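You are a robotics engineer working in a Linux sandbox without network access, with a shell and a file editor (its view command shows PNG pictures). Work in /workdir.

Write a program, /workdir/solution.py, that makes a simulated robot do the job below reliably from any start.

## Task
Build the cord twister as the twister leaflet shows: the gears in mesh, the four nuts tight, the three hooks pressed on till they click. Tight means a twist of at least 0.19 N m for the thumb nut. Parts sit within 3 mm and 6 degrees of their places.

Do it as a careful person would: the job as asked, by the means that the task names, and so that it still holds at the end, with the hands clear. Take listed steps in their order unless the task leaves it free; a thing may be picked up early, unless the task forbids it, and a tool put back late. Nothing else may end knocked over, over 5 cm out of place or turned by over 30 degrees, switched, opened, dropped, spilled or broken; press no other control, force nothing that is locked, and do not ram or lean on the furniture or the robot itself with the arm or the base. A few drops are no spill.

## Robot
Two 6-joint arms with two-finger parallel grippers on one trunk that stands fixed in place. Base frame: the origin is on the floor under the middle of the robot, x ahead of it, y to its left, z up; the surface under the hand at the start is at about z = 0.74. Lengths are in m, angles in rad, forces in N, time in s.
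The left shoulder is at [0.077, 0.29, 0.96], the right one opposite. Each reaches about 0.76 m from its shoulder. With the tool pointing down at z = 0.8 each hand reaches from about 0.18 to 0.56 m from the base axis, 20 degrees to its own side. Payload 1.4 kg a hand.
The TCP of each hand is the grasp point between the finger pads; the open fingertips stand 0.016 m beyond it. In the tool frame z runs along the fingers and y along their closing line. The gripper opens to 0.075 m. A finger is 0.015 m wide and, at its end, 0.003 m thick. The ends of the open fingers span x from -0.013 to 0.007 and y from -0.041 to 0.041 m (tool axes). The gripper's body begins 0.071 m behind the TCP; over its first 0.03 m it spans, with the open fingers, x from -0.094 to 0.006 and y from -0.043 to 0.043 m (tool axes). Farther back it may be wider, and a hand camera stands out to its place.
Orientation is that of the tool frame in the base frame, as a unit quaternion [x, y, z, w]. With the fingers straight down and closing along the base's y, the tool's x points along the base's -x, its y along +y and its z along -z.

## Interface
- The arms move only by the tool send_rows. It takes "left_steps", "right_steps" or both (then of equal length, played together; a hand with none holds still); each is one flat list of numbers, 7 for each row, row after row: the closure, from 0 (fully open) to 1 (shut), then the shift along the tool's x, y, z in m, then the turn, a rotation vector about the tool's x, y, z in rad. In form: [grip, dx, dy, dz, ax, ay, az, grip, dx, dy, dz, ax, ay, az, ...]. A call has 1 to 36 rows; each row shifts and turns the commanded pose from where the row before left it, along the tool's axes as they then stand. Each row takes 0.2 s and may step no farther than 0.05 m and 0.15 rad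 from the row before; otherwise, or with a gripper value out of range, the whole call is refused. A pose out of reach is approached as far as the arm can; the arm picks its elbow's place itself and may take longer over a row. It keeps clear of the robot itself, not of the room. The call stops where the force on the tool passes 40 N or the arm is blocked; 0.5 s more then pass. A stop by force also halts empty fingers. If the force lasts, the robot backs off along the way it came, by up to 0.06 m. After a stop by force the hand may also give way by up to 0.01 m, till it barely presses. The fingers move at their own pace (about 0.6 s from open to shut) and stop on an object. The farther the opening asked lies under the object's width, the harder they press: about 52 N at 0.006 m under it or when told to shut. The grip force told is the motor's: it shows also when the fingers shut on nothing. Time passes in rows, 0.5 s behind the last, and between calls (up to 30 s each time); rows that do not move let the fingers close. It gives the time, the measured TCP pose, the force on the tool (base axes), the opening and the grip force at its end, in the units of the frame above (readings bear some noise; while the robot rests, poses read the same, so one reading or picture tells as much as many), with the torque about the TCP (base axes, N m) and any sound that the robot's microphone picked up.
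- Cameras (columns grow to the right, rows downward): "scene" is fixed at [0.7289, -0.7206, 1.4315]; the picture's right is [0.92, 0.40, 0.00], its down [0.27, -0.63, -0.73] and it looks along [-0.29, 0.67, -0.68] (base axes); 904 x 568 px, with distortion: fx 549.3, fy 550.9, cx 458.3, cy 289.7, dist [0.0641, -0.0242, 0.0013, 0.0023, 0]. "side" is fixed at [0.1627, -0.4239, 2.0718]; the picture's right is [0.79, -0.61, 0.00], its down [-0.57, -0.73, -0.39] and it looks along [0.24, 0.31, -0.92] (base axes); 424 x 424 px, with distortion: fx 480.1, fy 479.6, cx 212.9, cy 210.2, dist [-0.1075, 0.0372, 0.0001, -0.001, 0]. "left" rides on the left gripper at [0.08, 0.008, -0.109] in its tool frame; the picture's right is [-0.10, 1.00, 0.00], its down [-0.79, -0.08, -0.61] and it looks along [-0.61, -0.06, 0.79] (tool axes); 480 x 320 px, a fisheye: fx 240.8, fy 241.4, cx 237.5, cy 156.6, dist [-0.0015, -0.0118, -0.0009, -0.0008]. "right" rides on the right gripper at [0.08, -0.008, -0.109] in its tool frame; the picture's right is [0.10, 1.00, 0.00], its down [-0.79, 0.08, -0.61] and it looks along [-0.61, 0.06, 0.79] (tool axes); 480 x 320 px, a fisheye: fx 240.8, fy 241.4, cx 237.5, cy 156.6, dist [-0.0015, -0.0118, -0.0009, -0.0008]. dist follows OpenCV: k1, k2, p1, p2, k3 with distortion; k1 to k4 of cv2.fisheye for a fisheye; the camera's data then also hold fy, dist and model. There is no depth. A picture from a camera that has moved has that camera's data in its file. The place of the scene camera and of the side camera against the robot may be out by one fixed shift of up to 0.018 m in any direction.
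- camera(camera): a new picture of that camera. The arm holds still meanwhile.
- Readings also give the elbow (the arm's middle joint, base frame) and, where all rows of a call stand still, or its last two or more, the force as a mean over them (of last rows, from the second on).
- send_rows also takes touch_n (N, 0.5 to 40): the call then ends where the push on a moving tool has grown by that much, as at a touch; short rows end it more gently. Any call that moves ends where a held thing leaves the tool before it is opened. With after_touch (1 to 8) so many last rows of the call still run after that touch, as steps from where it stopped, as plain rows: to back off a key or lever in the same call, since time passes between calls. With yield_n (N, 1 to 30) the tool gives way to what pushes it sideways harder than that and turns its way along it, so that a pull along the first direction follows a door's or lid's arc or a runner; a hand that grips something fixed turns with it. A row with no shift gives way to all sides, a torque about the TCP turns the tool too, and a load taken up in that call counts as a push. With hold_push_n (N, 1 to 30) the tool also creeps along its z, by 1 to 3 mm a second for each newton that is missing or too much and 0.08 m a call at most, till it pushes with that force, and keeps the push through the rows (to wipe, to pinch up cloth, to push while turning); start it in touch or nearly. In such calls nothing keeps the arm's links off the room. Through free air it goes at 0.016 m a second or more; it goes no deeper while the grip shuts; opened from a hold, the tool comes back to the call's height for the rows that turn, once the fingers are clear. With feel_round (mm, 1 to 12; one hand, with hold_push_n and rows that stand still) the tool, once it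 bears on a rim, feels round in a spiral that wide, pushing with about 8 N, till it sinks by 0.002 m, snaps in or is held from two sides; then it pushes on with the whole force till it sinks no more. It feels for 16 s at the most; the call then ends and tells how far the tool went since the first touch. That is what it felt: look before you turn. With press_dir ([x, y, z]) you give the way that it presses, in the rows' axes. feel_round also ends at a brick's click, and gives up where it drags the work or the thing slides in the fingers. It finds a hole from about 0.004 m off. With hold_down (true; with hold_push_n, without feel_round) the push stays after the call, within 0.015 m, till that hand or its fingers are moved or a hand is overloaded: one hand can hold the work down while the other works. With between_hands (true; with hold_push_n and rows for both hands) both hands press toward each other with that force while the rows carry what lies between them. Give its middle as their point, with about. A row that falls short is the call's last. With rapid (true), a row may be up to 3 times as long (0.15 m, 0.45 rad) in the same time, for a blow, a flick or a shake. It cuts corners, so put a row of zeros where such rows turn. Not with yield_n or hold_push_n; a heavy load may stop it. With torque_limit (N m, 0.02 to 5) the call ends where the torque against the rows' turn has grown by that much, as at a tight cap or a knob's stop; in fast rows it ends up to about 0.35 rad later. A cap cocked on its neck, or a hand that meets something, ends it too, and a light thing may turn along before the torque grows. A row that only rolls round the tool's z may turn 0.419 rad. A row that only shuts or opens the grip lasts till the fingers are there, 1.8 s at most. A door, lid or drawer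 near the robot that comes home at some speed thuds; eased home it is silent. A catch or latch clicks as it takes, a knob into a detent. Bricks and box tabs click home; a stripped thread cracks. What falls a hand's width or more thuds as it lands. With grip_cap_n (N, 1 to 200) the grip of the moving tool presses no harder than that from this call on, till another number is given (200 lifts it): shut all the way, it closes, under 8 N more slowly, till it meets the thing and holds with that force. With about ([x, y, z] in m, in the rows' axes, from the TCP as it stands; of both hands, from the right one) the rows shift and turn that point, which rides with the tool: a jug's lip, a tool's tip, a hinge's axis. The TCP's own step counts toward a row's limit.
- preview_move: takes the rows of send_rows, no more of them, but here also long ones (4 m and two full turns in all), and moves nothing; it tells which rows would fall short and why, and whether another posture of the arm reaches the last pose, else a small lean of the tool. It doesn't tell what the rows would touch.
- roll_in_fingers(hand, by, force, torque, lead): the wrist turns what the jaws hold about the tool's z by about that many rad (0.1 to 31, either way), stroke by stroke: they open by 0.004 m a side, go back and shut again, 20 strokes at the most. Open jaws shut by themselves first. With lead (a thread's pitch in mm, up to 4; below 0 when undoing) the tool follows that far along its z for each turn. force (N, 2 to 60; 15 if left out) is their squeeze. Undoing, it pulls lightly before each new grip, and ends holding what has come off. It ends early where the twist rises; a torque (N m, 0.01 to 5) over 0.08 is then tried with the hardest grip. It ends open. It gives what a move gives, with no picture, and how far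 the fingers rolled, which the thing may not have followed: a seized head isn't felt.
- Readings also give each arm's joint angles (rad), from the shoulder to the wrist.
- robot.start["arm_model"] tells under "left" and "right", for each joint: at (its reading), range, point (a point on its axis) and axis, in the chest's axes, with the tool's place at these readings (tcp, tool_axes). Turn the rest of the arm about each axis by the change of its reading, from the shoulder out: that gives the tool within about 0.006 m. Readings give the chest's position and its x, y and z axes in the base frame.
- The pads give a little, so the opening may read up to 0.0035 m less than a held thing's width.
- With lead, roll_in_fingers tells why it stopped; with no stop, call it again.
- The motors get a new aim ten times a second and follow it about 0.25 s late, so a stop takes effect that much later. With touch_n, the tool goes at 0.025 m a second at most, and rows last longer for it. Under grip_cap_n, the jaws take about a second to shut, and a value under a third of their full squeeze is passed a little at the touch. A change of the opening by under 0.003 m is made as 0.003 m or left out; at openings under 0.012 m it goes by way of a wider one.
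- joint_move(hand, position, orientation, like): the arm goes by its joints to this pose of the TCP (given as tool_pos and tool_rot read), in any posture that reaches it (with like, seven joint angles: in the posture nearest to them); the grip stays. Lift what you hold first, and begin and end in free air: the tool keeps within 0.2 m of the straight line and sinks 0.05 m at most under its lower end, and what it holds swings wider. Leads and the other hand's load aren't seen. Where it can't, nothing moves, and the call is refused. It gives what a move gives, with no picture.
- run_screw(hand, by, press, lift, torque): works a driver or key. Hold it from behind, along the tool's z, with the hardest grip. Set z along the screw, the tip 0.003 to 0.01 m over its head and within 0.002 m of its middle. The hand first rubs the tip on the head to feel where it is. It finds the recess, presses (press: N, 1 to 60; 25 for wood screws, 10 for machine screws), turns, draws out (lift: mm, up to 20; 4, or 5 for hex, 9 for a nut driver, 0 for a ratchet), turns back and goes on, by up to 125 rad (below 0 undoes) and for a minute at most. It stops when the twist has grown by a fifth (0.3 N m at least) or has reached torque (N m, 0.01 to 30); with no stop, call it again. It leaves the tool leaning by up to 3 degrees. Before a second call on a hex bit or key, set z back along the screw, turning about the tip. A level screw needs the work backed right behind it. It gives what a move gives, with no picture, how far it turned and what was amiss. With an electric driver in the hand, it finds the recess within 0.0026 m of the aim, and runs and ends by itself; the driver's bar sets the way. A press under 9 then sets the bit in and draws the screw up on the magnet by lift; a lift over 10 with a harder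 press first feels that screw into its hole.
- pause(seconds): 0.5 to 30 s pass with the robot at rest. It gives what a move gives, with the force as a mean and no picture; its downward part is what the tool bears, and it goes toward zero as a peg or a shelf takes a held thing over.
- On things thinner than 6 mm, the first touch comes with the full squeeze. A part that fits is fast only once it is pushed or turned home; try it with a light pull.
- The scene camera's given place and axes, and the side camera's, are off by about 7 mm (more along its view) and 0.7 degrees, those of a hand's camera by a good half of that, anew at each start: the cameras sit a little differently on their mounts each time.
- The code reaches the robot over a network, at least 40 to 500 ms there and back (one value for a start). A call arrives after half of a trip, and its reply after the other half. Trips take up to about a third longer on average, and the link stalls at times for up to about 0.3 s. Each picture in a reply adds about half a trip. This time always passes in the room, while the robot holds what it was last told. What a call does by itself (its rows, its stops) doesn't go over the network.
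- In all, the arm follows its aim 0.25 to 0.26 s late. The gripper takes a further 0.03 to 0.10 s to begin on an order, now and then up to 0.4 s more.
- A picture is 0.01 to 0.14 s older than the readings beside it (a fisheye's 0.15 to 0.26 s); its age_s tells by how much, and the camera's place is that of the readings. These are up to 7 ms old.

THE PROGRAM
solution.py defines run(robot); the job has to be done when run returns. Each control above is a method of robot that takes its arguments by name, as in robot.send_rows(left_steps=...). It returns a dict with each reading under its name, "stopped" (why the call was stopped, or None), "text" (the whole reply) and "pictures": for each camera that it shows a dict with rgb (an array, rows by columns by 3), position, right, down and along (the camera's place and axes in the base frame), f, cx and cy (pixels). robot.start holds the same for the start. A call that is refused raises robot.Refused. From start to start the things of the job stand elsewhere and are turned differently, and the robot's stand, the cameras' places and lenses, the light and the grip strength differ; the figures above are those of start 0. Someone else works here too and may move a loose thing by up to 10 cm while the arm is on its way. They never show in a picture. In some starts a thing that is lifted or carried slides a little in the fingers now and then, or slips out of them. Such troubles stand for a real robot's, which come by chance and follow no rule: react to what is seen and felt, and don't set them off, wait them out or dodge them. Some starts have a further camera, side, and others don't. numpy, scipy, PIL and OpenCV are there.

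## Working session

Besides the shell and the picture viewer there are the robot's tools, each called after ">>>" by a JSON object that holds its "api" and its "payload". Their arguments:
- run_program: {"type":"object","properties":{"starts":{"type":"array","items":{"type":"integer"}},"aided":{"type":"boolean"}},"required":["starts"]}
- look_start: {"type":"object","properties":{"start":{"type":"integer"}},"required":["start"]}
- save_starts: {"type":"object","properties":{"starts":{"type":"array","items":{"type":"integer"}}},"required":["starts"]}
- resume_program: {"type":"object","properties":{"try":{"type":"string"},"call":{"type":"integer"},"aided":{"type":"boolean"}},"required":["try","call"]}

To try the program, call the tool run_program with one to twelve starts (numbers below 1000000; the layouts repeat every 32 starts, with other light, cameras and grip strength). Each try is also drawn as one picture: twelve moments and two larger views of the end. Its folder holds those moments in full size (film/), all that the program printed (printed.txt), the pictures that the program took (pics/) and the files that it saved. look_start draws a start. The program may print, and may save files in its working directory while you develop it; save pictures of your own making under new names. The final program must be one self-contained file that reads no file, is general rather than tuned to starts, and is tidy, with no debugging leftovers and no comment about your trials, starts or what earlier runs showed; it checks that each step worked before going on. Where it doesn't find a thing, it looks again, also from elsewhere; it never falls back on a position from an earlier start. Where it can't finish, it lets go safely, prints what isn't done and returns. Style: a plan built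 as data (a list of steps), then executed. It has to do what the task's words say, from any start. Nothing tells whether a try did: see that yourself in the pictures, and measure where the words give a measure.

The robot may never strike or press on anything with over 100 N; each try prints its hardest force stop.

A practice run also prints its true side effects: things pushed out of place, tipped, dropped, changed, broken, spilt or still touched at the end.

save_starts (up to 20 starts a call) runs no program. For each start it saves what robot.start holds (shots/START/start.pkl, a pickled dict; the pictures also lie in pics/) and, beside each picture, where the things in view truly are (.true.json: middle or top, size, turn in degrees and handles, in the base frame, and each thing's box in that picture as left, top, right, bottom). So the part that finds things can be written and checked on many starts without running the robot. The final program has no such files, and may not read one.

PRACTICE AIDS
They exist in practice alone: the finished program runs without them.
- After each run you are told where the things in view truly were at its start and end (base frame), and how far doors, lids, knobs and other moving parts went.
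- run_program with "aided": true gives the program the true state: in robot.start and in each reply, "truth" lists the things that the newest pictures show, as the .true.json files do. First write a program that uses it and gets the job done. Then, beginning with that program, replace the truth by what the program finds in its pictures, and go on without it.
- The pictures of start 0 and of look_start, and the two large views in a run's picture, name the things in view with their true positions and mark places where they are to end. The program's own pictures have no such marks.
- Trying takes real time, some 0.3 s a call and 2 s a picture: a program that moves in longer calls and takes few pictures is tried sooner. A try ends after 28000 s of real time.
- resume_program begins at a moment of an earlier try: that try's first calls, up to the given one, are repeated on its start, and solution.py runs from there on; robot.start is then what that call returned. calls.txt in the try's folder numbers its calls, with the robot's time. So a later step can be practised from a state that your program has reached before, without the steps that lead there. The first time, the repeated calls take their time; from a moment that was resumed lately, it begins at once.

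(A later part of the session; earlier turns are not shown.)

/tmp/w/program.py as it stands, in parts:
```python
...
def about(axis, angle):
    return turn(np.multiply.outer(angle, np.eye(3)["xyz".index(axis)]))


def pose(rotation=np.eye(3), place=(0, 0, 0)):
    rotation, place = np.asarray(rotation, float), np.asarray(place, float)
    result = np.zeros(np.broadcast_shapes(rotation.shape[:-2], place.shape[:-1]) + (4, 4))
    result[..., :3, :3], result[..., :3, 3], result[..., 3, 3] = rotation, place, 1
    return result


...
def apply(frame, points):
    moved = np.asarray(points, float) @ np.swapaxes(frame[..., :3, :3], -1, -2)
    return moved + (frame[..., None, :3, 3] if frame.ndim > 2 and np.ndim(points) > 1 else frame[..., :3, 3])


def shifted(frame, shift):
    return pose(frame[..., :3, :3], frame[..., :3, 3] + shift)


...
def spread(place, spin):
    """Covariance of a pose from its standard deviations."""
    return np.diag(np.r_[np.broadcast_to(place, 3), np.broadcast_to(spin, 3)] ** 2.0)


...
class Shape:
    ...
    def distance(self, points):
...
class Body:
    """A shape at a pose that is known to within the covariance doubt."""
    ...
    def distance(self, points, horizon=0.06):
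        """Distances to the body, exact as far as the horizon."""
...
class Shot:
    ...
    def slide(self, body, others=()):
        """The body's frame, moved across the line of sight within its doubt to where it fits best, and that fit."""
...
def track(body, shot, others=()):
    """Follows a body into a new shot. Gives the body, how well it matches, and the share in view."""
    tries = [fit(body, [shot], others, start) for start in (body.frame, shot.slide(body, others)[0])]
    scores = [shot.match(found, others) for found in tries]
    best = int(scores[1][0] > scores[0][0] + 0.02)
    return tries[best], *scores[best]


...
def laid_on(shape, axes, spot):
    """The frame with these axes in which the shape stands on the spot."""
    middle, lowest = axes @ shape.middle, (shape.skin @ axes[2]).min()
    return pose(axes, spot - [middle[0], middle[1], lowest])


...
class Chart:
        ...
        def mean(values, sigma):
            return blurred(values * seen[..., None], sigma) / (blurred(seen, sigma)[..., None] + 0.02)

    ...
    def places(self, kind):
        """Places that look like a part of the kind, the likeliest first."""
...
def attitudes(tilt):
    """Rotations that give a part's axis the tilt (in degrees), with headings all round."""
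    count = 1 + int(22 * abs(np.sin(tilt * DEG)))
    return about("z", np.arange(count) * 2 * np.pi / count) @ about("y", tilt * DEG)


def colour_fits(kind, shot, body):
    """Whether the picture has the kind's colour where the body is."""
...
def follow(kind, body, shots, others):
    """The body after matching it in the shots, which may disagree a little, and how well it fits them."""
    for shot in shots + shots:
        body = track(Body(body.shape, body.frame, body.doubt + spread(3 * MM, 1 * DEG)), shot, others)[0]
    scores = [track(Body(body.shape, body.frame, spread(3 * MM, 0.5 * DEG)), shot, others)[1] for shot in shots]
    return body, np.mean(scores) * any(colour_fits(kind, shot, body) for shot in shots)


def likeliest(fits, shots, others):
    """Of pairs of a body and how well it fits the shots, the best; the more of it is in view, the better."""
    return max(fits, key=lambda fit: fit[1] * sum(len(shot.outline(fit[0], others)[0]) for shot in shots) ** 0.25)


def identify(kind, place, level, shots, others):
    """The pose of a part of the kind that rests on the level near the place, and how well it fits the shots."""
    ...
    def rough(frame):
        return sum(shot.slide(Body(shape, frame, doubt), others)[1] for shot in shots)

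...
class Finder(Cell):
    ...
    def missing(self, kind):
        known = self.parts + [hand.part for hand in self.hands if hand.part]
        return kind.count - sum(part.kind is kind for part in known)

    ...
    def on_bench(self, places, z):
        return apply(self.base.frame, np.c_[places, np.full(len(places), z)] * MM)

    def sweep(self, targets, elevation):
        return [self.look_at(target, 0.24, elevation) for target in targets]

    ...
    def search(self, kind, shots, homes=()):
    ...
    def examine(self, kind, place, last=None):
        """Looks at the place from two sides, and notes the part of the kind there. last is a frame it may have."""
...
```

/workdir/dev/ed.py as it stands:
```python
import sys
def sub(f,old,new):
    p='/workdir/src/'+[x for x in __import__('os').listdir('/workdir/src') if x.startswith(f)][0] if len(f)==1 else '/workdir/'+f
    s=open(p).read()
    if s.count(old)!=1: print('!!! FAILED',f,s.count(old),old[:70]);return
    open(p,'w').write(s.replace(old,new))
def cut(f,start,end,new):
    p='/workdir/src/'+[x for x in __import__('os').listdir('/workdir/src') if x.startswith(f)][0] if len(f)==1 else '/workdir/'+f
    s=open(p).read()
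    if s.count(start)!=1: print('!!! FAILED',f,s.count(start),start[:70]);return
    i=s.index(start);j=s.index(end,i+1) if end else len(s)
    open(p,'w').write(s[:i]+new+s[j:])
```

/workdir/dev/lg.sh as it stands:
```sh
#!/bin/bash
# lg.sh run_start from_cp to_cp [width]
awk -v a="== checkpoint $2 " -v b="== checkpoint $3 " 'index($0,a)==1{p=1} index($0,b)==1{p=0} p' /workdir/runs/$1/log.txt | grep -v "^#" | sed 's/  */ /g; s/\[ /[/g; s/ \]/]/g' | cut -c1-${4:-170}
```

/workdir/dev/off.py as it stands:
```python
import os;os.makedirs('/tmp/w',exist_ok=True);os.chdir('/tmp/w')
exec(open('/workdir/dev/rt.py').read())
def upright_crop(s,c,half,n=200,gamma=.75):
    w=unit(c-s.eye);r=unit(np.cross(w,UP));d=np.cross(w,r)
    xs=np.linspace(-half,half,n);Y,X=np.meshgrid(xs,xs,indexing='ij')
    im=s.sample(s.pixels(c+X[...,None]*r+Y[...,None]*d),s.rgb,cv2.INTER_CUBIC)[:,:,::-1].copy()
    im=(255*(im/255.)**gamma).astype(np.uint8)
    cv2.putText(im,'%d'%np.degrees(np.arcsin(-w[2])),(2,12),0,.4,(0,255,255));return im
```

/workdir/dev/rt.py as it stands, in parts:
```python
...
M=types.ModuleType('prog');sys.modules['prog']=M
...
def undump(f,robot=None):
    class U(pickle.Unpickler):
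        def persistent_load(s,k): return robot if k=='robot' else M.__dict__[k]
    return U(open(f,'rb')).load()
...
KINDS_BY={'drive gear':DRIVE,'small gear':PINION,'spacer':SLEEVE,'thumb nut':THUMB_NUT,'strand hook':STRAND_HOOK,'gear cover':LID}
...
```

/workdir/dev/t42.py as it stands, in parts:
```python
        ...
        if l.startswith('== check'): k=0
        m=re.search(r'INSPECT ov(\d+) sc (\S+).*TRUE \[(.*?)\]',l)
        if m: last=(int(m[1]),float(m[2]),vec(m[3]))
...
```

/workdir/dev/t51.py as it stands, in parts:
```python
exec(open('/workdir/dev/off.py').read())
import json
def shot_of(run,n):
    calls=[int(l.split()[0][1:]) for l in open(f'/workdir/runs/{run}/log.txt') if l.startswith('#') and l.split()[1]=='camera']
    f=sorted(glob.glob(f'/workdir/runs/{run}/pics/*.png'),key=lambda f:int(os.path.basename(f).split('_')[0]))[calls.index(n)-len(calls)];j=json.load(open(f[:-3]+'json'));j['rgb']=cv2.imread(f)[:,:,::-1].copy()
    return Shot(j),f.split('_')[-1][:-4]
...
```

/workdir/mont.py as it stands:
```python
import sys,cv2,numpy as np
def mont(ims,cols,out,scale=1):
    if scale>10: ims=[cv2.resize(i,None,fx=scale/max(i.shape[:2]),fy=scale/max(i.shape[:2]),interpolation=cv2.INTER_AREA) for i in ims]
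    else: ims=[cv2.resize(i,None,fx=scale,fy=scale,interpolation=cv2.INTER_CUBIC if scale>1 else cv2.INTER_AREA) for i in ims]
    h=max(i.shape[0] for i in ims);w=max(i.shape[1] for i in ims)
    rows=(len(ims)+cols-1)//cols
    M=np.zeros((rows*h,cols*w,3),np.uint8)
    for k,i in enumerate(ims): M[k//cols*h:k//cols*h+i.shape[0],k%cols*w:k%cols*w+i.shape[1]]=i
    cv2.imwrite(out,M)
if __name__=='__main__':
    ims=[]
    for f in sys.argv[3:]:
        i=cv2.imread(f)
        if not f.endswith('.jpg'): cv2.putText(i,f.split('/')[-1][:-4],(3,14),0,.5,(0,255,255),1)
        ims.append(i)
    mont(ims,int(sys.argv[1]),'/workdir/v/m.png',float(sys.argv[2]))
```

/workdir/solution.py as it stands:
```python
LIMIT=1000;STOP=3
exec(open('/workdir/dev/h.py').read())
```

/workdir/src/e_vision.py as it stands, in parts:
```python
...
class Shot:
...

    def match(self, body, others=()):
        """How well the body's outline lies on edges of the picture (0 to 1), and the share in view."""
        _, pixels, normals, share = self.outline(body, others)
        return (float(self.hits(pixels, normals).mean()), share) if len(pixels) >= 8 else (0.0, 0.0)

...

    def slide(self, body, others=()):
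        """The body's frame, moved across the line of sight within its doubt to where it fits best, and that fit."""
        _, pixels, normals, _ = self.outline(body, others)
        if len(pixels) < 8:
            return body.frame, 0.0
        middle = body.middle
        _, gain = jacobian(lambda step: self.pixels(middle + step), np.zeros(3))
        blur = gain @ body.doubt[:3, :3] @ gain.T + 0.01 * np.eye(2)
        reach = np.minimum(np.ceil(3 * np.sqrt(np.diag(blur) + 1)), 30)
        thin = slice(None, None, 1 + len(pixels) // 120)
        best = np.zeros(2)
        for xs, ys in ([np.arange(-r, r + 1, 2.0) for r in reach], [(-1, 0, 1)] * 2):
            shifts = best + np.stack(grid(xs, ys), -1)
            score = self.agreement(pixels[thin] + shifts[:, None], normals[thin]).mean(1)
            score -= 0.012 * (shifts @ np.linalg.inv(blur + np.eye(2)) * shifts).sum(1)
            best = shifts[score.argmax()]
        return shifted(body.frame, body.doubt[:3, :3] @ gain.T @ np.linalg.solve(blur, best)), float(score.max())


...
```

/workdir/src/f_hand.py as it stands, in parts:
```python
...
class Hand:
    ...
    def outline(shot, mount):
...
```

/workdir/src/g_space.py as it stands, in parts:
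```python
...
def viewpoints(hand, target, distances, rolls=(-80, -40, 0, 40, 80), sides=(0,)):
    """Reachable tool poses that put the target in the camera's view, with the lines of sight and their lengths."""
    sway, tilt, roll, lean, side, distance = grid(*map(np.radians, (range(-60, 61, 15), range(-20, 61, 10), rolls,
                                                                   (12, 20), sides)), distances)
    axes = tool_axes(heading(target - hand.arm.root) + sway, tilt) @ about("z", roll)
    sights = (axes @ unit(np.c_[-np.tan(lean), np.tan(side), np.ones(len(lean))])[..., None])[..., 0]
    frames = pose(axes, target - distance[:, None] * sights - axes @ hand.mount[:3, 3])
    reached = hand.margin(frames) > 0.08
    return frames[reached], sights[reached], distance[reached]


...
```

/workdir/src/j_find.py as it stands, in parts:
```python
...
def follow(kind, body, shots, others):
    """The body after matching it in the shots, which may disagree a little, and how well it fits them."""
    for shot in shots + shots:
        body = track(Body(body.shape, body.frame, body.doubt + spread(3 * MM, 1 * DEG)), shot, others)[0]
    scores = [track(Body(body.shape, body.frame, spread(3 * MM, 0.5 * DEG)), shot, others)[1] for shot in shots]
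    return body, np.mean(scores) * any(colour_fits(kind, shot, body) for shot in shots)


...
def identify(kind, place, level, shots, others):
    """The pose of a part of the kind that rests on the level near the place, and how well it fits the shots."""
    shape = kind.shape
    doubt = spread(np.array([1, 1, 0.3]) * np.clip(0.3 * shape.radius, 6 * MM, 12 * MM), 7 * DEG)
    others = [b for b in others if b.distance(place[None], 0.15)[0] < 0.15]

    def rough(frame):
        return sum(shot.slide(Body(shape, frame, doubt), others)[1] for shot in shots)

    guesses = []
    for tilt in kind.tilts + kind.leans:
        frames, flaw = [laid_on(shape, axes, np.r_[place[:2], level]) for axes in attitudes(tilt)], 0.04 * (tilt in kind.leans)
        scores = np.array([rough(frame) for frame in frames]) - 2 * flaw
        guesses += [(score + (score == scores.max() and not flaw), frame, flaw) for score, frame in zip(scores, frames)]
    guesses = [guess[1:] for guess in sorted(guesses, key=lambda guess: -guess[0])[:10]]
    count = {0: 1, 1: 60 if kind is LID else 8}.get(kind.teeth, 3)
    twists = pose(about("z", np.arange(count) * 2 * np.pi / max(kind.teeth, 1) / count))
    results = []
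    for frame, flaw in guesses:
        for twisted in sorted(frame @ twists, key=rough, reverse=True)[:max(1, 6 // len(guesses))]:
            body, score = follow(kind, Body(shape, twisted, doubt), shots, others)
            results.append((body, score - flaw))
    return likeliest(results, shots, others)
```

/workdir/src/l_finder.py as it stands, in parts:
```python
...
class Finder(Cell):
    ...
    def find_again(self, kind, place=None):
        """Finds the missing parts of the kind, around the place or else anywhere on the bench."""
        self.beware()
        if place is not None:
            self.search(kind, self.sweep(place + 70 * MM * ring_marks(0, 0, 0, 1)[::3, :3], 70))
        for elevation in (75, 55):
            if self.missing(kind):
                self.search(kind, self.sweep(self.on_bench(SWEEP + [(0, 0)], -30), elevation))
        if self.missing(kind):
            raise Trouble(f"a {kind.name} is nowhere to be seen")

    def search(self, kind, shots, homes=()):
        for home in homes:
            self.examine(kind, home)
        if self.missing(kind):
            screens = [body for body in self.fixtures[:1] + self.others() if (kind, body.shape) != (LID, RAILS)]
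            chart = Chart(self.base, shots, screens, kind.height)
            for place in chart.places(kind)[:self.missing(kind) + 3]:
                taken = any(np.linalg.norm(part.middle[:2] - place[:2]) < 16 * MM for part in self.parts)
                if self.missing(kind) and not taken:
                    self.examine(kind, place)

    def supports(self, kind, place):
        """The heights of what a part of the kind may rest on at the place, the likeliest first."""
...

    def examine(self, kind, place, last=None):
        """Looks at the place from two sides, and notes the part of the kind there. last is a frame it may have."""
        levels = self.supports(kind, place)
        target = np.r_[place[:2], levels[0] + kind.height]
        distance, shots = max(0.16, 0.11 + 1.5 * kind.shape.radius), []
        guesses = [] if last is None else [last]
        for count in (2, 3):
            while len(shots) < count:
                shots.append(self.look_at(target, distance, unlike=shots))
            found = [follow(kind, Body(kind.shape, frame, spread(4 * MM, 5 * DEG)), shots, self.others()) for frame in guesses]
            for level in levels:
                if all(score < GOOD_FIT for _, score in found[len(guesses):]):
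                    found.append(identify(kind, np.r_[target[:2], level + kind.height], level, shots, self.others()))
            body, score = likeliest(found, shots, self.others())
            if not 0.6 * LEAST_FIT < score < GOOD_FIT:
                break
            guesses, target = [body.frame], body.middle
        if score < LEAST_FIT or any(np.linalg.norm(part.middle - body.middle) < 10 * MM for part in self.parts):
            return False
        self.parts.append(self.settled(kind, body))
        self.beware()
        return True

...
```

View /workdir/v/m.png

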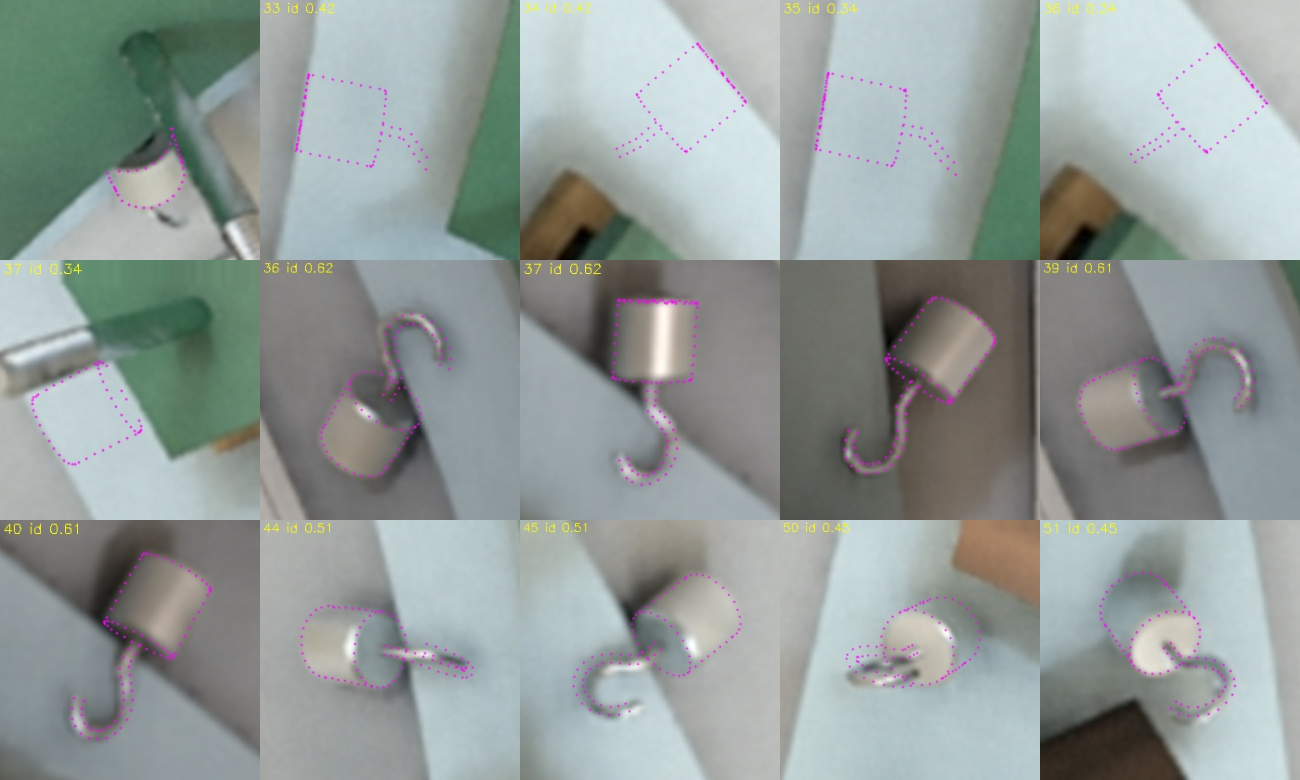

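```bash
cd /workdir && python - <<'E'
exec(open('dev/ed.py').read())
cut('e','    def match(self, body, others=()):','    def slide(self','''    def support(self, body, others):
        """How well the points of the body's outline lie on edges, what each of them counts, and the share in view."""
        _, pixels, normals, share = self.outline(body, others)
        if len(pixels) < 8:
            return np.zeros(1), np.full(1, 1e-9), 0.0
        _, cell, crowd = np.unique(np.round(pixels / 3) @ [1, 1000], return_inverse=True, return_counts=True)
        return self.hits(pixels, normals), 1 / crowd[cell], share

    def match(self, body, others=()):
        """How well the body's outline lies on edges of the picture (0 to 1), and the share in view."""
        hits, weights, share = self.support(body, others)
        return float(np.average(hits, weights=weights)), share

    def evidence(self, body, others=()):
        """How much of the body's outline the picture confirms, less a little for the rest."""
        hits, weights, _ = self.support(body, others)
        return float((hits - 0.15) @ weights)

''')
E
cat > dev/t54.py <<'E'
exec(open('/workdir/dev/off.py').read())
import re
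part=int(sys.argv[1])
fs=sorted(glob.glob('/workdir/runs/033_*/id/*.pkl'))
for f in fs[part::2]:
    kind,place,level,shots,others,T=undump(f)
    n=int(f[-7:-4]);old=[l for l in open(f.split('/id/')[0]+'/log.txt') if f'IDENT ov[{n},' in l][0]
    if kind is not STRAND_HOOK and n%4: continue
    b,sc=M.identify(kind,place,level,shots,others)
    T=[t for t in T if KINDS_BY.get(t['name']) is kind]
    d=min([np.linalg.norm(np.array(t['centre'])-b.middle) for t in T]+[9])
    print(f.split('_')[1][5:-4].replace('/id/',':'),kind.name[-4:],re.search(r'sc (\S+)',old)[1],f'{sc:.2f} d{d*1e3:.0f}',flush=True)
E
(python dev/t54.py 0 > /tmp/a.txt &  python dev/t54.py 1 > /tmp/b.txt; wait); cat /tmp/a.txt /tmp/b.txt | sort -k2,2 -k4,4n | awk '{printf "%s | ", $0} END{print ""}'
```

```text
21:016  nut 0.59 0.59 d6 | 30:016  nut 0.61 0.62 d8 | 24:016  nut 0.63 0.63 d4 | 15:016  nut 0.79 0.77 d5 | 27:016  nut 0.79 0.80 d7 | 3:012  nut 0.79 0.80 d4 | 1:012  nut 0.79 0.81 d7 | 27:012  nut 0.81 0.81 d8 | 19:016  nut 0.81 0.82 d4 | 24:012  nut 0.81 0.82 d6 | 3:036  nut 0.82 0.82 d3 | 15:012  nut 0.84 0.83 d7 | 21:012  nut 0.82 0.83 d11 | 19:012  nut 0.83 0.84 d5 | 1:016  nut 0.85 0.85 d8 | 30:012  nut 0.84 0.86 d8 | 3:016  nut 0.84 0.86 d4 | 28:012  nut 0.84 0.87 d5 | 28:016  nut 0.87 0.87 d4 | 3:048  nut 0.87 0.87 d4 | 21:024 acer 0.35 0.32 d200 | 3:024 acer 0.64 0.71 d5 | 19:024 acer 0.77 0.80 d3 | 27:024 acer 0.76 0.81 d8 | 15:020 acer 0.84 0.83 d6 | 24:024 acer 0.87 0.86 d6 | 28:020 acer 0.87 0.86 d4 | 24:020 acer 0.88 0.87 d6 | 15:024 acer 0.88 0.88 d7 | 19:020 acer 0.90 0.89 d8 | 1:024 acer 0.90 0.89 d4 | 21:020 acer 0.89 0.89 d10 | 1:020 acer 0.90 0.90 d11 | 28:024 acer 0.91 0.90 d2 | 27:020 acer 0.93 0.93 d11 | 30:020 acer 0.92 0.93 d7 | 30:024 acer 0.92 0.93 d5 | 3:020 acer 0.93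 0.93 d3 | 21:008 gear 0.67 0.71 d7 | 21:004 gear 0.70 0.73 d10 | 24:008 gear 0.75 0.77 d5 | 28:004 gear 0.77 0.77 d3 | 1:004 gear 0.75 0.78 d9 | 28:008 gear 0.78 0.79 d4 | 19:008 gear 0.77 0.80 d5 | 1:008 gear 0.77 0.80 d7 | 30:004 gear 0.78 0.80 d8 | 30:008 gear 0.77 0.80 d8 | 19:004 gear 0.79 0.81 d5 | 3:004 gear 0.77 0.81 d4 | 15:004 gear 0.79 0.82 d5 | 15:008 gear 0.80 0.82 d4 | 27:008 gear 0.80 0.82 d5 | 3:008 gear 0.79 0.82 d4 | 24:004 gear 0.79 0.83 d5 | 27:004 gear 0.80 0.83 d6 | 28:044 hook 0.00 0.00 d82 | 21:042 hook 0.10 0.09 d30 | 28:049 hook 0.13 0.13 d31 | 27:041 hook 0.18 0.15 d59 | 27:039 hook 0.21 0.16 d70 | 28:036 hook 0.18 0.16 d71 | 15:035 hook 0.17 0.17 d74 | 15:033 hook 0.20 0.18 d72 | 28:038 hook 0.20 0.20 d58 | 19:033 hook 0.42 0.22 d116 | 27:047 hook 0.24 0.23 d20 | 15:059 hook 0.27 0.24 d36 | 1:044 hook 0.26 0.27 d18 | 15:065 hook 0.29 0.28 d15 | 27:028 hook 0.34 0.29 d21 | 28:030 hook 0.30 0.29 d284 | 15:047 hook 0.30 0.30 d11 | 27:033 hook 0.29 0.30 d119 | 3:032 hook 0.35 0.30 d426 | 21:029 hook 0.35 0.31 d125 | 21:031 hook 0.31 0.31 d125 | 15:061 hook 0.35 0.33 d15 | 3:030 hook 0.36 0.33 d425 | 1:030 hook 0.35 0.36 d521 | 15:041 hook 0.41 0.39 d24 | 24:028 hook 0.35 0.39 d389 | 24:030 hook 0.38 0.39 d393 | 1:032 hook 0.41 0.40 d522 | 27:035 hook 0.37 0.40 d110 | 15:053 hook 0.40 0.41 d14 | 15:043 hook 0.40 0.42 d23 | 27:049 hook 0.45 0.46 d8 | 19:030 hook 0.48 0.48 d25 | 15:074 hook 0.53 0.52 d5 | 27:030 hook 0.53 0.52 d9 | 27:044 hook 0.51 0.52 d7 | 3:026 hook 0.51 0.52 d6 | 1:026 hook 0.52 0.53 d10 | 15:067 hook 0.54 0.54 d7 | 21:036 hook 0.56 0.54 d5 | 27:026 hook 0.52 0.54 d8 | 3:028 hook 0.49 0.54 d5 | 15:038 hook 0.53 0.55 d6 | 30:030 hook 0.51 0.55 d7 | 15:026 hook 0.54 0.56 d4 | 15:071 hook 0.54 0.57 d5 | 19:028 hook 0.53 0.57 d7 | 28:026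 hook 0.57 0.57 d6 | 28:032 hook 0.68 0.58 d271 | 28:046 hook 0.55 0.58 d4 | 28:051 hook 0.53 0.58 d3 | 1:028 hook 0.58 0.59 d10 | 28:028 hook 0.58 0.59 d9 | 19:026 hook 0.59 0.60 d5 | 21:034 hook 0.55 0.60 d14 | 24:026 hook 0.56 0.60 d4 | 24:036 hook 0.62 0.60 d9 | 21:044 hook 0.60 0.61 d12 | 30:028 hook 0.56 0.61 d10 | 15:028 hook 0.59 0.62 d6 | 15:030 hook 0.59 0.62 d9 | 15:055 hook 0.58 0.62 d6 | 1:046 hook 0.61 0.62 d9 | 24:039 hook 0.61 0.63 d12 | 19:035 hook 0.34 0.64 d137 | 24:033 hook 0.63 0.64 d9 | 28:041 hook 0.61 0.64 d5 | 30:026 hook 0.62 0.64 d9 | 15:049 hook 0.65 0.67 d11 | 28:000 over 0.76 0.78 d2 | 19:000 over 0.80 0.81 d6 | 27:000 over 0.79 0.81 d9 | 15:000 over 0.82 0.83 d8 | 24:000 over 0.82 0.83 d7 | 30:000 over 0.82 0.83 d3 | 3:000 over 0.81 0.83 d3 | 1:000 over 0.83 0.84 d8 | 21:000 over 0.86 0.87 d11 | 
```

```bash
cd /workdir && python mont.py 6 215 runs/033_start28/ov/03[0-4].jpg runs/033_start1/ov/03[0-4].jpg runs/033_start24/ov/02[89].jpg runs/033_start24/ov/03[0-2].jpg runs/033_start3/ov/03[0-4].jpg runs/033_start27/ov/03[3-7].jpg runs/033_start21/ov/029.jpg runs/033_start21/ov/03[0-3].jpg; for s in 1 3 24 27 28 21; do echo == $s; dev/lg.sh 033_start$s 1 2 | grep hook; done
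```

```text
== 1
 IDENT ov[26, 27] hook at [651. 394. 749.] asked [650. 400. 748.] sc 0.52 tilt 88.0 head -83.0 2.1s TRUE [-9. -4. 1.] tilt 87 yaw 8.0
 IDENT ov[28, 29] hook at [517. 408. 746.] asked [504. 397. 748.] sc 0.58 tilt 113.0 head 65.0 1.9s TRUE [-10. 0. 4.] tilt 110 yaw 169.0
 IDENT ov[30, 31] hook at [569. -264. 755.] asked [572. -262. 748.] sc 0.35 tilt 83.0 head 22.0 1.5s TRUE [124. 506. 1.] tilt 90 yaw -20.0
 IDENT ov[32, 33, 34] hook at [569. -265. 751.] asked [569. -264. 748.] sc 0.41 tilt 89.0 head 13.0 3.1s TRUE [124. 507. 5.] tilt 90 yaw -20.0
== 3
 IDENT ov[26, 27] hook at [534. 353. 753.] asked [516. 358. 756.] sc 0.51 tilt 89.0 head -20.0 2.7s TRUE [2. -5. 3.] tilt 90 yaw -112.0
 IDENT ov[28, 29] hook at [441. 156. 754.] asked [434. 170. 756.] sc 0.49 tilt 91.0 head -67.0 2.4s TRUE [2. -4. 2.] tilt 90 yaw -154.0
 IDENT ov[30, 31] hook at [443. -275. 747.] asked [444. -268. 748.] sc 0.36 tilt 91.0 head 43.0 1.8s TRUE [0. 427. 9.] tilt 90 yaw -154.0
 IDENT ov[32, 33, 34] hook at [442. -274. 748.] asked [443. -275. 748.] sc 0.35 tilt 90.0 head 43.0 3.5s TRUE [1. 426. 8.] tilt 90 yaw -154.0
== 24
 IDENT ov[26, 27] hook at [385. 186. 747.] asked [382. 183. 748.] sc 0.56 tilt 87.0 head 0.0 2.3s TRUE [-1. 2. 3.] tilt 87 yaw 91.0
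 IDENT ov[28, 29] hook at [624. -274. 749.] asked [628. -271. 748.] sc 0.35 tilt 91.0 head 18.0 2.4s TRUE [93. 378. 1.] tilt 88 yaw -53.0
 IDENT ov[30, 31, 32] hook at [621. -277. 747.] asked [624. -274. 748.] sc 0.38 tilt 92.0 head 178.0 3.6s TRUE [96. 381. 3.] tilt 88 yaw -53.0
 IDENT ov[33, 34] hook at [722. 96. 752.] asked [723. 104. 748.] sc 0.63 tilt 86.0 head -143.0 3.0s TRUE [-5. 8. -2.] tilt 88 yaw -53.0
== 27
 IDENT ov[26, 27] hook at [721. 64. 756.] asked [721. 74. 748.] sc 0.52 tilt 59.0 head -178.0 2.4s TRUE [-7. -1. 3.] tilt 54 yaw 140.0
 IDENT ov[28, 29] hook at [703. 202. 750.] asked [704. 226. 756.] sc 0.34 tilt 90.0 head 14.0 2.3s TRUE [-1. -1. 6.] tilt 90 yaw -175.0
 IDENT ov[30, 31, 32] hook at [708. 208. 755.] asked [703. 202. 756.] sc 0.53 tilt 91.0 head -82.0 3.5s TRUE [-6. -7. 1.] tilt 90 yaw -175.0
 IDENT ov[33, 34] hook at [729. -52. 746.] asked [722. -56. 748.] sc 0.29 tilt 78.0 head -96.0 2.6s TRUE [-15. 115. 13.] tilt 54 yaw 140.0
 IDENT ov[35, 36, 37] hook at [730. -54. 744.] asked [729. -52. 748.] sc 0.37 tilt 97.0 head -98.0 4.3s TRUE [-16. 117. 15.] tilt 54 yaw 140.0
== 28
 IDENT ov[26, 27] hook at [690. 385. 758.] asked [681. 397. 756.] sc 0.57 tilt 91.0 head -53.0 1.9s TRUE [4. -4. -2.] tilt 90 yaw -143.0
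 IDENT ov[28, 29] hook at [696. 436. 756.] asked [681. 435. 748.] sc 0.58 tilt 91.0 head -11.0 2.5s TRUE [6. -7. -0.] tilt 90 yaw -102.0
 IDENT ov[30, 31] hook at [420. 305. 752.] asked [419. 318. 756.] sc 0.30 tilt 92.0 head -114.0 2.5s TRUE [274. 76. 4.] tilt 90 yaw -143.0
 IDENT ov[32, 33, 34] hook at [435. 301. 757.] asked [420. 305. 756.] sc 0.68 tilt 62.0 head -1.0 3.0s TRUE [259. 80. -1.] tilt 90 yaw -143.0
== 21
 IDENT ov[29, 30] hook at [384. 152. 749.] asked [389. 157. 748.] sc 0.35 tilt 67.0 head -88.0 2.6s TRUE [-4. 124. 7.] tilt 90 yaw 54.0
 IDENT ov[31, 32, 33] hook at [382. 151. 750.] asked [384. 152. 748.] sc 0.31 tilt 68.0 head -88.0 3.8s TRUE [-2. 125. 6.] tilt 90 yaw 54.0
 IDENT ov[34, 35] hook at [708. 368. 759.] asked [702. 379. 756.] sc 0.55 tilt 91.0 head -62.0 2.3s TRUE [-5. -12. -3.] tilt 90 yaw -153.0
 IDENT ov[36, 37] hook at [384. 278. 757.] asked [398. 269. 756.] sc 0.56 tilt 87.0 head 146.0 3.4s TRUE [-4. -2. -1.] tilt 90 yaw 54.0
```

View /workdir/v/m.png

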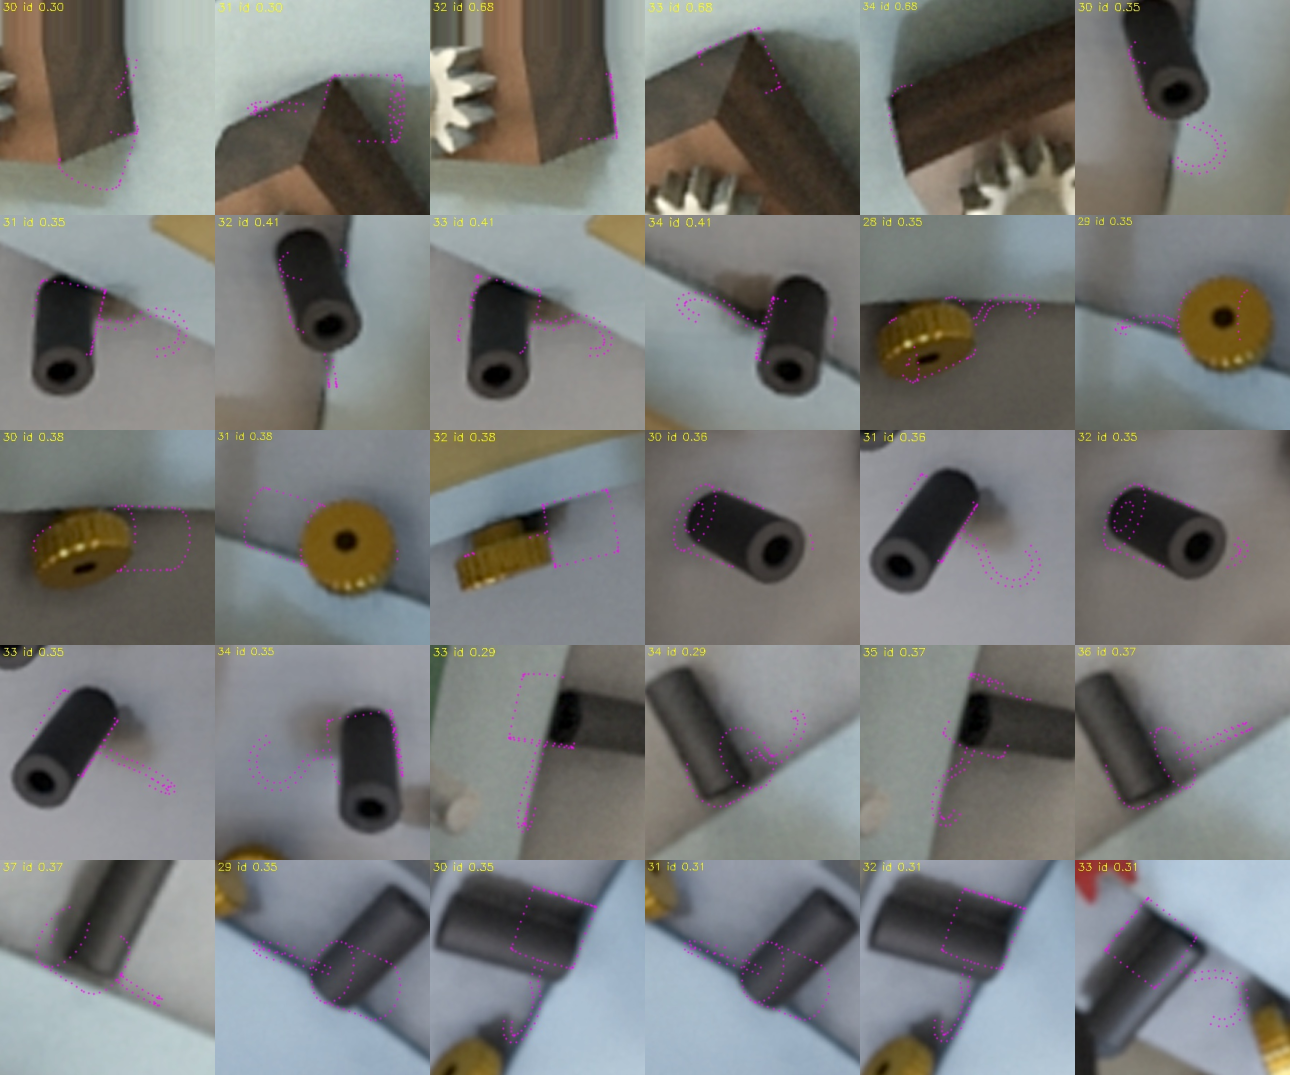

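```bash
cd /workdir && python - <<'E'
exec(open('dev/ed.py').read())
sub('j',"""    scores = [track(Body(body.shape, body.frame, spread(3 * MM, 0.5 * DEG)), shot, others)[1] for shot in shots]
    return body, np.mean(scores) * any(colour_fits(kind, shot, body) for shot in shots)
""","""    body = Body(body.shape, body.frame, spread(3 * MM, 0.5 * DEG))
    scores, shares = np.transpose([track(body, shot, others)[1:] for shot in shots])
    core = apply(body.frame, kind.core)[None]
    clashes = any(other.distance(core)[0] < 3 * MM for other in others if isinstance(other, Part) or other.shape is RACK)
    likely = not clashes and any(colour_fits(kind, shot, body) for shot in shots)
    return body, likely * scores @ shares / max(shares.sum(), 0.55 * len(shots))
""")
sub('l',"""        for elevation in (75, 55):
            if self.missing(kind):
                self.search(kind, self.sweep(self.on_bench(SWEEP + [(0, 0)], -30), elevation))
""","""        for elevation, least in ((75, GOOD_FIT), (55, 0.85 * GOOD_FIT)):
            if self.missing(kind):
                self.search(kind, self.sweep(self.on_bench(SWEEP + [(0, 0)], -30), elevation), least=least)
""")
sub('l',"def search(self, kind, shots, homes=()):","def search(self, kind, shots, homes=(), least=GOOD_FIT):")
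sub('l',"chart.places(kind)[:self.missing(kind) + 3]:","chart.places(kind)[:self.missing(kind) + 5]:")
sub('l',"""                    self.examine(kind, place)

""","""                    self.examine(kind, place, least=least)

""")
sub('l',"def examine(self, kind, place, last=None):","def examine(self, kind, place, last=None, least=GOOD_FIT):")
sub('l',"if score < LEAST_FIT or any(np.linalg.norm(part.middle - body.middle) < 10 * MM for part in self.parts):","if score < least:")
sub('l',"if not 0.6 * LEAST_FIT < score < GOOD_FIT:","if not 0.6 * LEAST_FIT < score < 1.1 * GOOD_FIT:")
E
sed -i 's/if kind is not STRAND_HOOK and n%4: continue/if kind is not STRAND_HOOK and n%8: continue/' dev/t54.py
(python dev/t54.py 0 > /tmp/a.txt &  python dev/t54.py 1 > /tmp/b.txt; wait); cat /tmp/a.txt /tmp/b.txt | sort -k2,2 -k4,4n | awk '$2=="hook" || $4<0.7 {printf "%s %s %s | ", $1,$4,$5} END{print ""}'
```

```text
21:016 0.59 d6 | 30:016 0.62 d8 | 24:016 0.63 d4 | 21:024 0.32 d200 | 24:028 0.00 d389 | 28:032 0.00 d281 | 28:044 0.00 d82 | 21:042 0.09 d30 | 28:049 0.13 d31 | 27:041 0.15 d59 | 3:030 0.15 d417 | 27:039 0.16 d70 | 28:036 0.16 d71 | 15:035 0.17 d74 | 15:033 0.18 d72 | 28:038 0.20 d58 | 27:035 0.21 d116 | 19:033 0.22 d116 | 27:033 0.23 d117 | 27:047 0.23 d20 | 15:059 0.24 d36 | 3:032 0.25 d430 | 1:032 0.26 d529 | 15:065 0.27 d15 | 1:044 0.27 d18 | 15:061 0.29 d15 | 27:028 0.29 d21 | 28:030 0.29 d284 | 15:047 0.30 d11 | 21:029 0.31 d125 | 21:031 0.31 d125 | 1:030 0.32 d530 | 15:041 0.39 d24 | 19:035 0.39 d124 | 24:030 0.39 d393 | 15:053 0.41 d14 | 15:043 0.42 d23 | 27:049 0.46 d8 | 15:067 0.47 d7 | 19:030 0.47 d25 | 15:074 0.52 d5 | 27:030 0.52 d9 | 27:044 0.52 d7 | 3:026 0.52 d6 | 1:026 0.53 d10 | 21:036 0.54 d5 | 27:026 0.54 d8 | 3:028 0.54 d5 | 15:038 0.55 d6 | 30:030 0.55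 d7 | 15:026 0.56 d4 | 15:071 0.56 d5 | 19:028 0.57 d7 | 28:026 0.57 d6 | 28:046 0.58 d4 | 28:051 0.58 d3 | 1:028 0.59 d10 | 28:028 0.59 d9 | 19:026 0.60 d5 | 21:034 0.60 d14 | 24:026 0.60 d4 | 24:036 0.60 d9 | 21:044 0.61 d12 | 30:028 0.61 d10 | 15:028 0.62 d6 | 15:030 0.62 d9 | 15:055 0.62 d6 | 1:046 0.62 d9 | 24:039 0.63 d12 | 24:033 0.64 d9 | 28:041 0.64 d5 | 30:026 0.64 d9 | 15:049 0.67 d11 | 
```

```bash
cd /workdir && python mont.py 6 215 runs/033_start19/ov/03[01].jpg runs/033_start15/ov/04[1-5].jpg runs/033_start15/ov/05[3-7].jpg runs/033_start15/ov/06[1-3].jpg runs/033_start15/ov/04[78].jpg; dev/lg.sh 033_start15 2 3e 150 | grep -v "PLAN\|track"; dev/lg.sh 033_start19 1 2 | grep hook
```

```text
== checkpoint 2 call 145 fetch the parts from behind the base real 381 cpu 69 MB 452
 PUSH hook at [120. 183. -22.] 3s left gap 0.075 tilt 39.0 q [-1. 74. 38. 26. 9. 4.] by [-27. 101. 0.]
 IDENT ov[33, 34] hook at [705. 396. 762.] asked [686. 392. 756.] sc 0.20 tilt 89.0 head -91.0 2.8s TRUE [-1. -72. -5.] tilt 90 yaw -71.0
 IDENT ov[35, 36, 37] hook at [706. 398. 759.] asked [705. 396. 756.] sc 0.17 tilt 90.0 head -90.0 3.9s TRUE [-2. -74. -2.] tilt 90 yaw -71.0
 IDENT ov[38, 39] hook at [709. 322. 754.] asked [691. 319. 756.] sc 0.53 tilt 87.0 head 19.0 2.3s TRUE [-5. 2. 3.] tilt 90 yaw -71.0
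 PUSH hook at [137. 56. -29.] 1s left gap 0.075 tilt 51.0 q [-15. 80. 35. 11. 4. 48.] by [0. 105. 0.]
 IDENT ov[41, 42] hook at [738. 270. 747.] asked [730. 269. 748.] sc 0.41 tilt 85.0 head 83.0 2.5s TRUE [-11. -21. 2.] tilt 90 yaw 169.0
 IDENT ov[43, 44, 45] hook at [738. 270. 748.] asked [738. 270. 748.] sc 0.40 tilt 85.0 head 81.0 3.5s TRUE [-11. -21. 1.] tilt 90 yaw 169.0
 PUSH hook at [116. 213. -21.] 1s left gap 0 tilt 39.0 q [3. 73. 45. 20. 8. -67.] by [-116. 31. 0.]
 IDENT ov[47, 48] hook at [609. 339. 754.] asked [593. 353. 756.] sc 0.30 tilt 54.0 head -137.0 2.7s TRUE [9. -3. 3.] tilt 90 yaw 38.0
 IDENT ov[49, 50, 51] hook at [623. 328. 752.] asked [609. 339. 756.] sc 0.65 tilt 91.0 head 128.0 4.2s TRUE [-5. 8. 5.] tilt 90 yaw 38.0
 PUSH hook at [145. 161. -29.] 1s left gap 0 tilt 39.0 q [-8. 79. 35. 24. -3. 67.] by [0. 120. 0.]
 IDENT ov[53, 54] hook at [729. 374. 764.] asked [738. 390. 748.] sc 0.40 tilt 5.0 head -94.0 2.2s TRUE [-4. -10. -15.] tilt 90 yaw -178.0
 IDENT ov[55, 56, 57] hook at [730. 362. 746.] asked [730. 385. 748.] sc 0.58 tilt 95.0 head -85.0 3.3s TRUE [-5. 2. 3.] tilt 90 yaw -178.0
 PUSH hook at [137. 254. -29.] 0s left gap 0 tilt 51.0 q [6. 71. 58. 3. -27. 75.] by [0. 90. 0.]
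 IDENT ov[59, 60] hook at [723. 437. 749.] asked [730. 452. 748.] sc 0.27 tilt 94.0 head 120.0 2.0s TRUE [12. -34. 0.] tilt 90 yaw -147.0
 IDENT ov[61, 62, 63] hook at [730. 413. 739.] asked [723. 437. 748.] sc 0.35 tilt 86.0 head -92.0 2.9s TRUE [5. -10. 10.] tilt 90 yaw -147.0
 PUSH hook at [136. 305. -39.] 1s left gap 0 tilt 54.0 q [9. 68. 65. -9. -18. 52.] by [0. 45. 0.]
 IDENT ov[65, 66] hook at [737. 435. 751.] asked [730. 458. 748.] sc 0.29 tilt 68.0 head 11.0 1.9s TRUE [6. -12. -2.] tilt 90 yaw 155.0
 IDENT ov[67, 68, 69] hook at [750. 421. 749.] asked [737. 435. 748.] sc 0.54 tilt 88.0 head -112.0 2.9s TRUE [-7. 2. 0.] tilt 90 yaw 155.0
 PUSH hook at [156. 313. -30.] 0s left gap 0 tilt 54.0 q [8. 81. 40. 2. -7. 56.] by [-64. 64. 0.]
 IDENT ov[71, 72] hook at [704. 468. 752.] asked [686. 484. 748.] sc 0.54 tilt 91.0 head -80.0 1.9s TRUE [-3. 2. -4.] tilt 90 yaw 9.0
 PUSH hook at [110. 360. -30.] 0s left gap 0 tilt 51.0 q [12. 72. 57. -1. 21. -75.] by [-116. 31. 0.]
 IDENT ov[74, 75] hook at [617. 491. 747.] asked [588. 500. 748.] sc 0.53 tilt 90.0 head -98.0 1.8s TRUE [-4. 1. 1.] tilt 90 yaw -9.0
 IDENT ov[26, 27] hook at [375. 211. 758.] asked [393. 207. 756.] sc 0.59 tilt 88.0 head 174.0 2.6s TRUE [4. 1. -2.] tilt 90 yaw 84.0
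 IDENT ov[28, 29] hook at [363. 432. 757.] asked [368. 433. 748.] sc 0.53 tilt 3.0 head -34.0 2.2s TRUE [4. -3. 4.] tilt 0 yaw -8.0
 IDENT ov[30, 31] hook at [687. 149. 755.] asked [693. 144. 756.] sc 0.48 tilt 90.0 head 157.0 2.8s TRUE [24. -8. 1.] tilt 90 yaw -115.0
```

View /workdir/v/m.png

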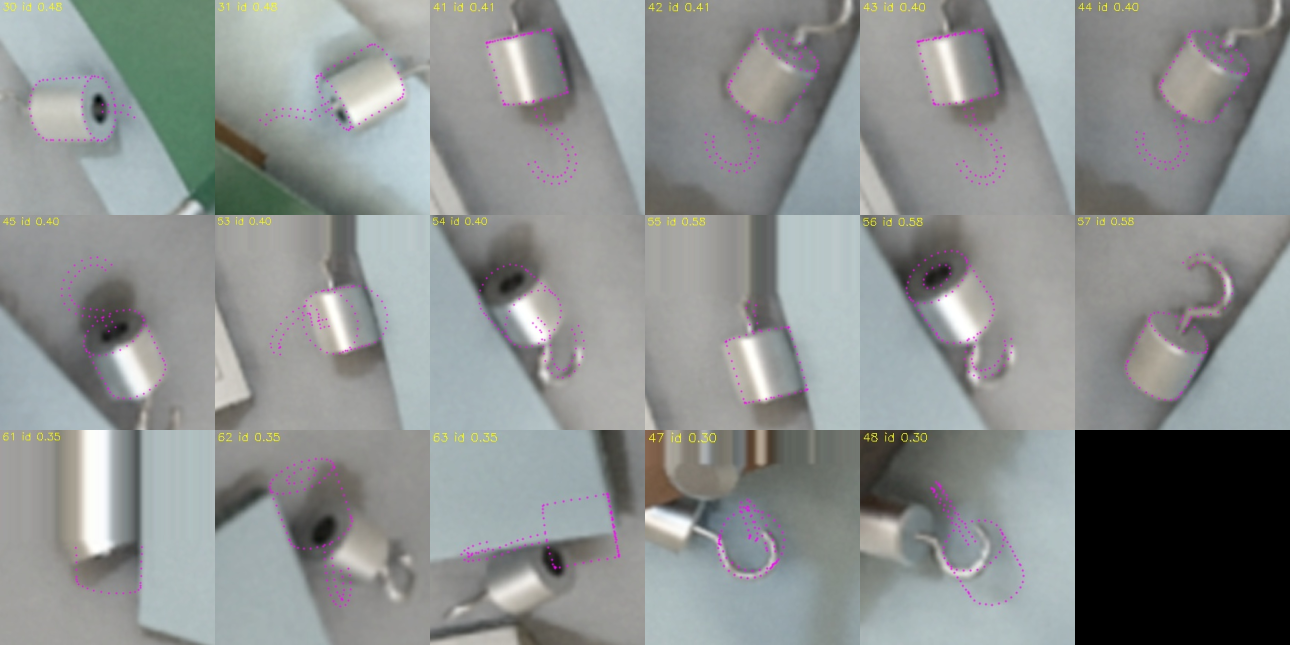

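```bash
cd /workdir && python - <<'E'
exec(open('dev/ed.py').read())
cut('j','    guesses = []\n    for tilt in kind.tilts + kind.leans:',None,'''    def tried(frame, flaw, count):
        fits = [follow(kind, Body(shape, twisted, doubt), shots, others)
                for twisted in sorted(frame @ twists, key=rough, reverse=True)[:count]]
        return [(body, score - flaw) for body, score in fits]

    steps = {0: 1, 1: 60 if kind is LID else 8}.get(kind.teeth, 3)
    twists = pose(about("z", np.arange(steps) * 2 * np.pi / max(kind.teeth, 1) / steps))
    guesses = []
    for tilt in kind.tilts + kind.leans:
        frames = [laid_on(shape, axes, np.r_[place[:2], level]) for axes in attitudes(tilt)]
        if kind is STRAND_HOOK:
            frames += [shifted(frame, (place - apply(frame, kind.core)) * [1, 1, 0]) for frame in frames]
        flaw = 0.04 * (tilt in kind.leans)
        scores = np.array([rough(frame) for frame in frames]) - 2 * flaw
        guesses += [(score + (score == scores.max() and not flaw), frame, flaw) for score, frame in zip(scores, frames)]
    guesses = sorted(guesses, key=lambda guess: -guess[0])[:10]
    fits = [found for _, frame, flaw in guesses for found in tried(frame, flaw, max(1, 6 // len(guesses)))]
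    best = likeliest(fits, shots, others)[0].frame
    if abs(best[2, 2]) < 0.7 and not kind.meshes:
        fits += tried(best, 0, 2) + tried(best @ pose(FLIPPED, 2 * kind.core), 0, 3)
    return likeliest(fits, shots, others)
''')
sub('j',"        return sum(shot.slide(Body(shape, frame, doubt), others)[1] for shot in shots)\n\n","        return sum(shot.slide(Body(shape, frame, doubt), others)[1] for shot in shots)\n\n")
sub('g',"(12, 20), sides)), distances)","(14, 21), sides)), distances)")
E
(python dev/t54.py 0 > /tmp/a.txt &  python dev/t54.py 1 > /tmp/b.txt; wait); cat /tmp/a.txt /tmp/b.txt | sort -k2,2 -k4,4n | awk '($2=="hook" && $4>0.25) || ($2!="hook" && $4<0.7) {printf "%s %s %s | ", $1,$4,$5} END{print ""}'
```

```text
21:016 0.60 d6 | 24:016 0.63 d4 | 30:016 0.63 d8 | 21:024 0.32 d201 | 27:033 0.28 d116 | 27:047 0.28 d21 | 3:032 0.28 d431 | 21:029 0.30 d121 | 21:031 0.32 d125 | 15:059 0.35 d42 | 1:030 0.38 d520 | 19:033 0.39 d124 | 19:035 0.39 d124 | 15:065 0.46 d14 | 27:049 0.46 d8 | 15:067 0.47 d7 | 27:028 0.49 d9 | 15:074 0.53 d5 | 27:044 0.53 d6 | 19:030 0.54 d5 | 27:026 0.54 d8 | 1:026 0.55 d10 | 21:036 0.55 d4 | 3:026 0.55 d6 | 27:030 0.56 d9 | 15:071 0.57 d6 | 19:028 0.57 d7 | 15:026 0.58 d5 | 28:046 0.58 d4 | 30:030 0.58 d8 | 3:028 0.59 d6 | 21:034 0.60 d13 | 24:036 0.60 d9 | 24:026 0.61 d4 | 28:026 0.61 d6 | 28:028 0.61 d9 | 28:051 0.61 d3 | 19:026 0.62 d5 | 15:030 0.63 d8 | 15:038 0.63 d5 | 1:044 0.63 d11 | 1:046 0.63 d9 | 24:039 0.63 d12 | 15:043 0.64 d7 | 15:053 0.64 d7 | 21:044 0.64 d12 | 24:033 0.64 d9 | 28:041 0.64 d5 | 30:026 0.64 d9 | 15:028 0.65 d6 | 1:028 0.65 d11 | 30:028 0.65 d10 | 15:041 0.66 d9 | 15:055 0.67 d6 | 15:049 0.68 d11 | 15:047 0.69 d8 | 
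```

```bash
cd /workdir && python dev/chk.py | tail -8; printf "LIMIT=3300\nexec(open('/workdir/dev/h.py').read())\n" > solution.py
(timeout 4000 sh -c 'while true; do free -m | awk "/Mem/{print \$3}"; sleep 15; done' > /tmp/mem.txt 2>&1 &)
```

```text
undefined {}
unused []
self.x undefined set()
attrs unused set()
long [1248, 1497, 1599, 1753, 2243] lines 2271
```

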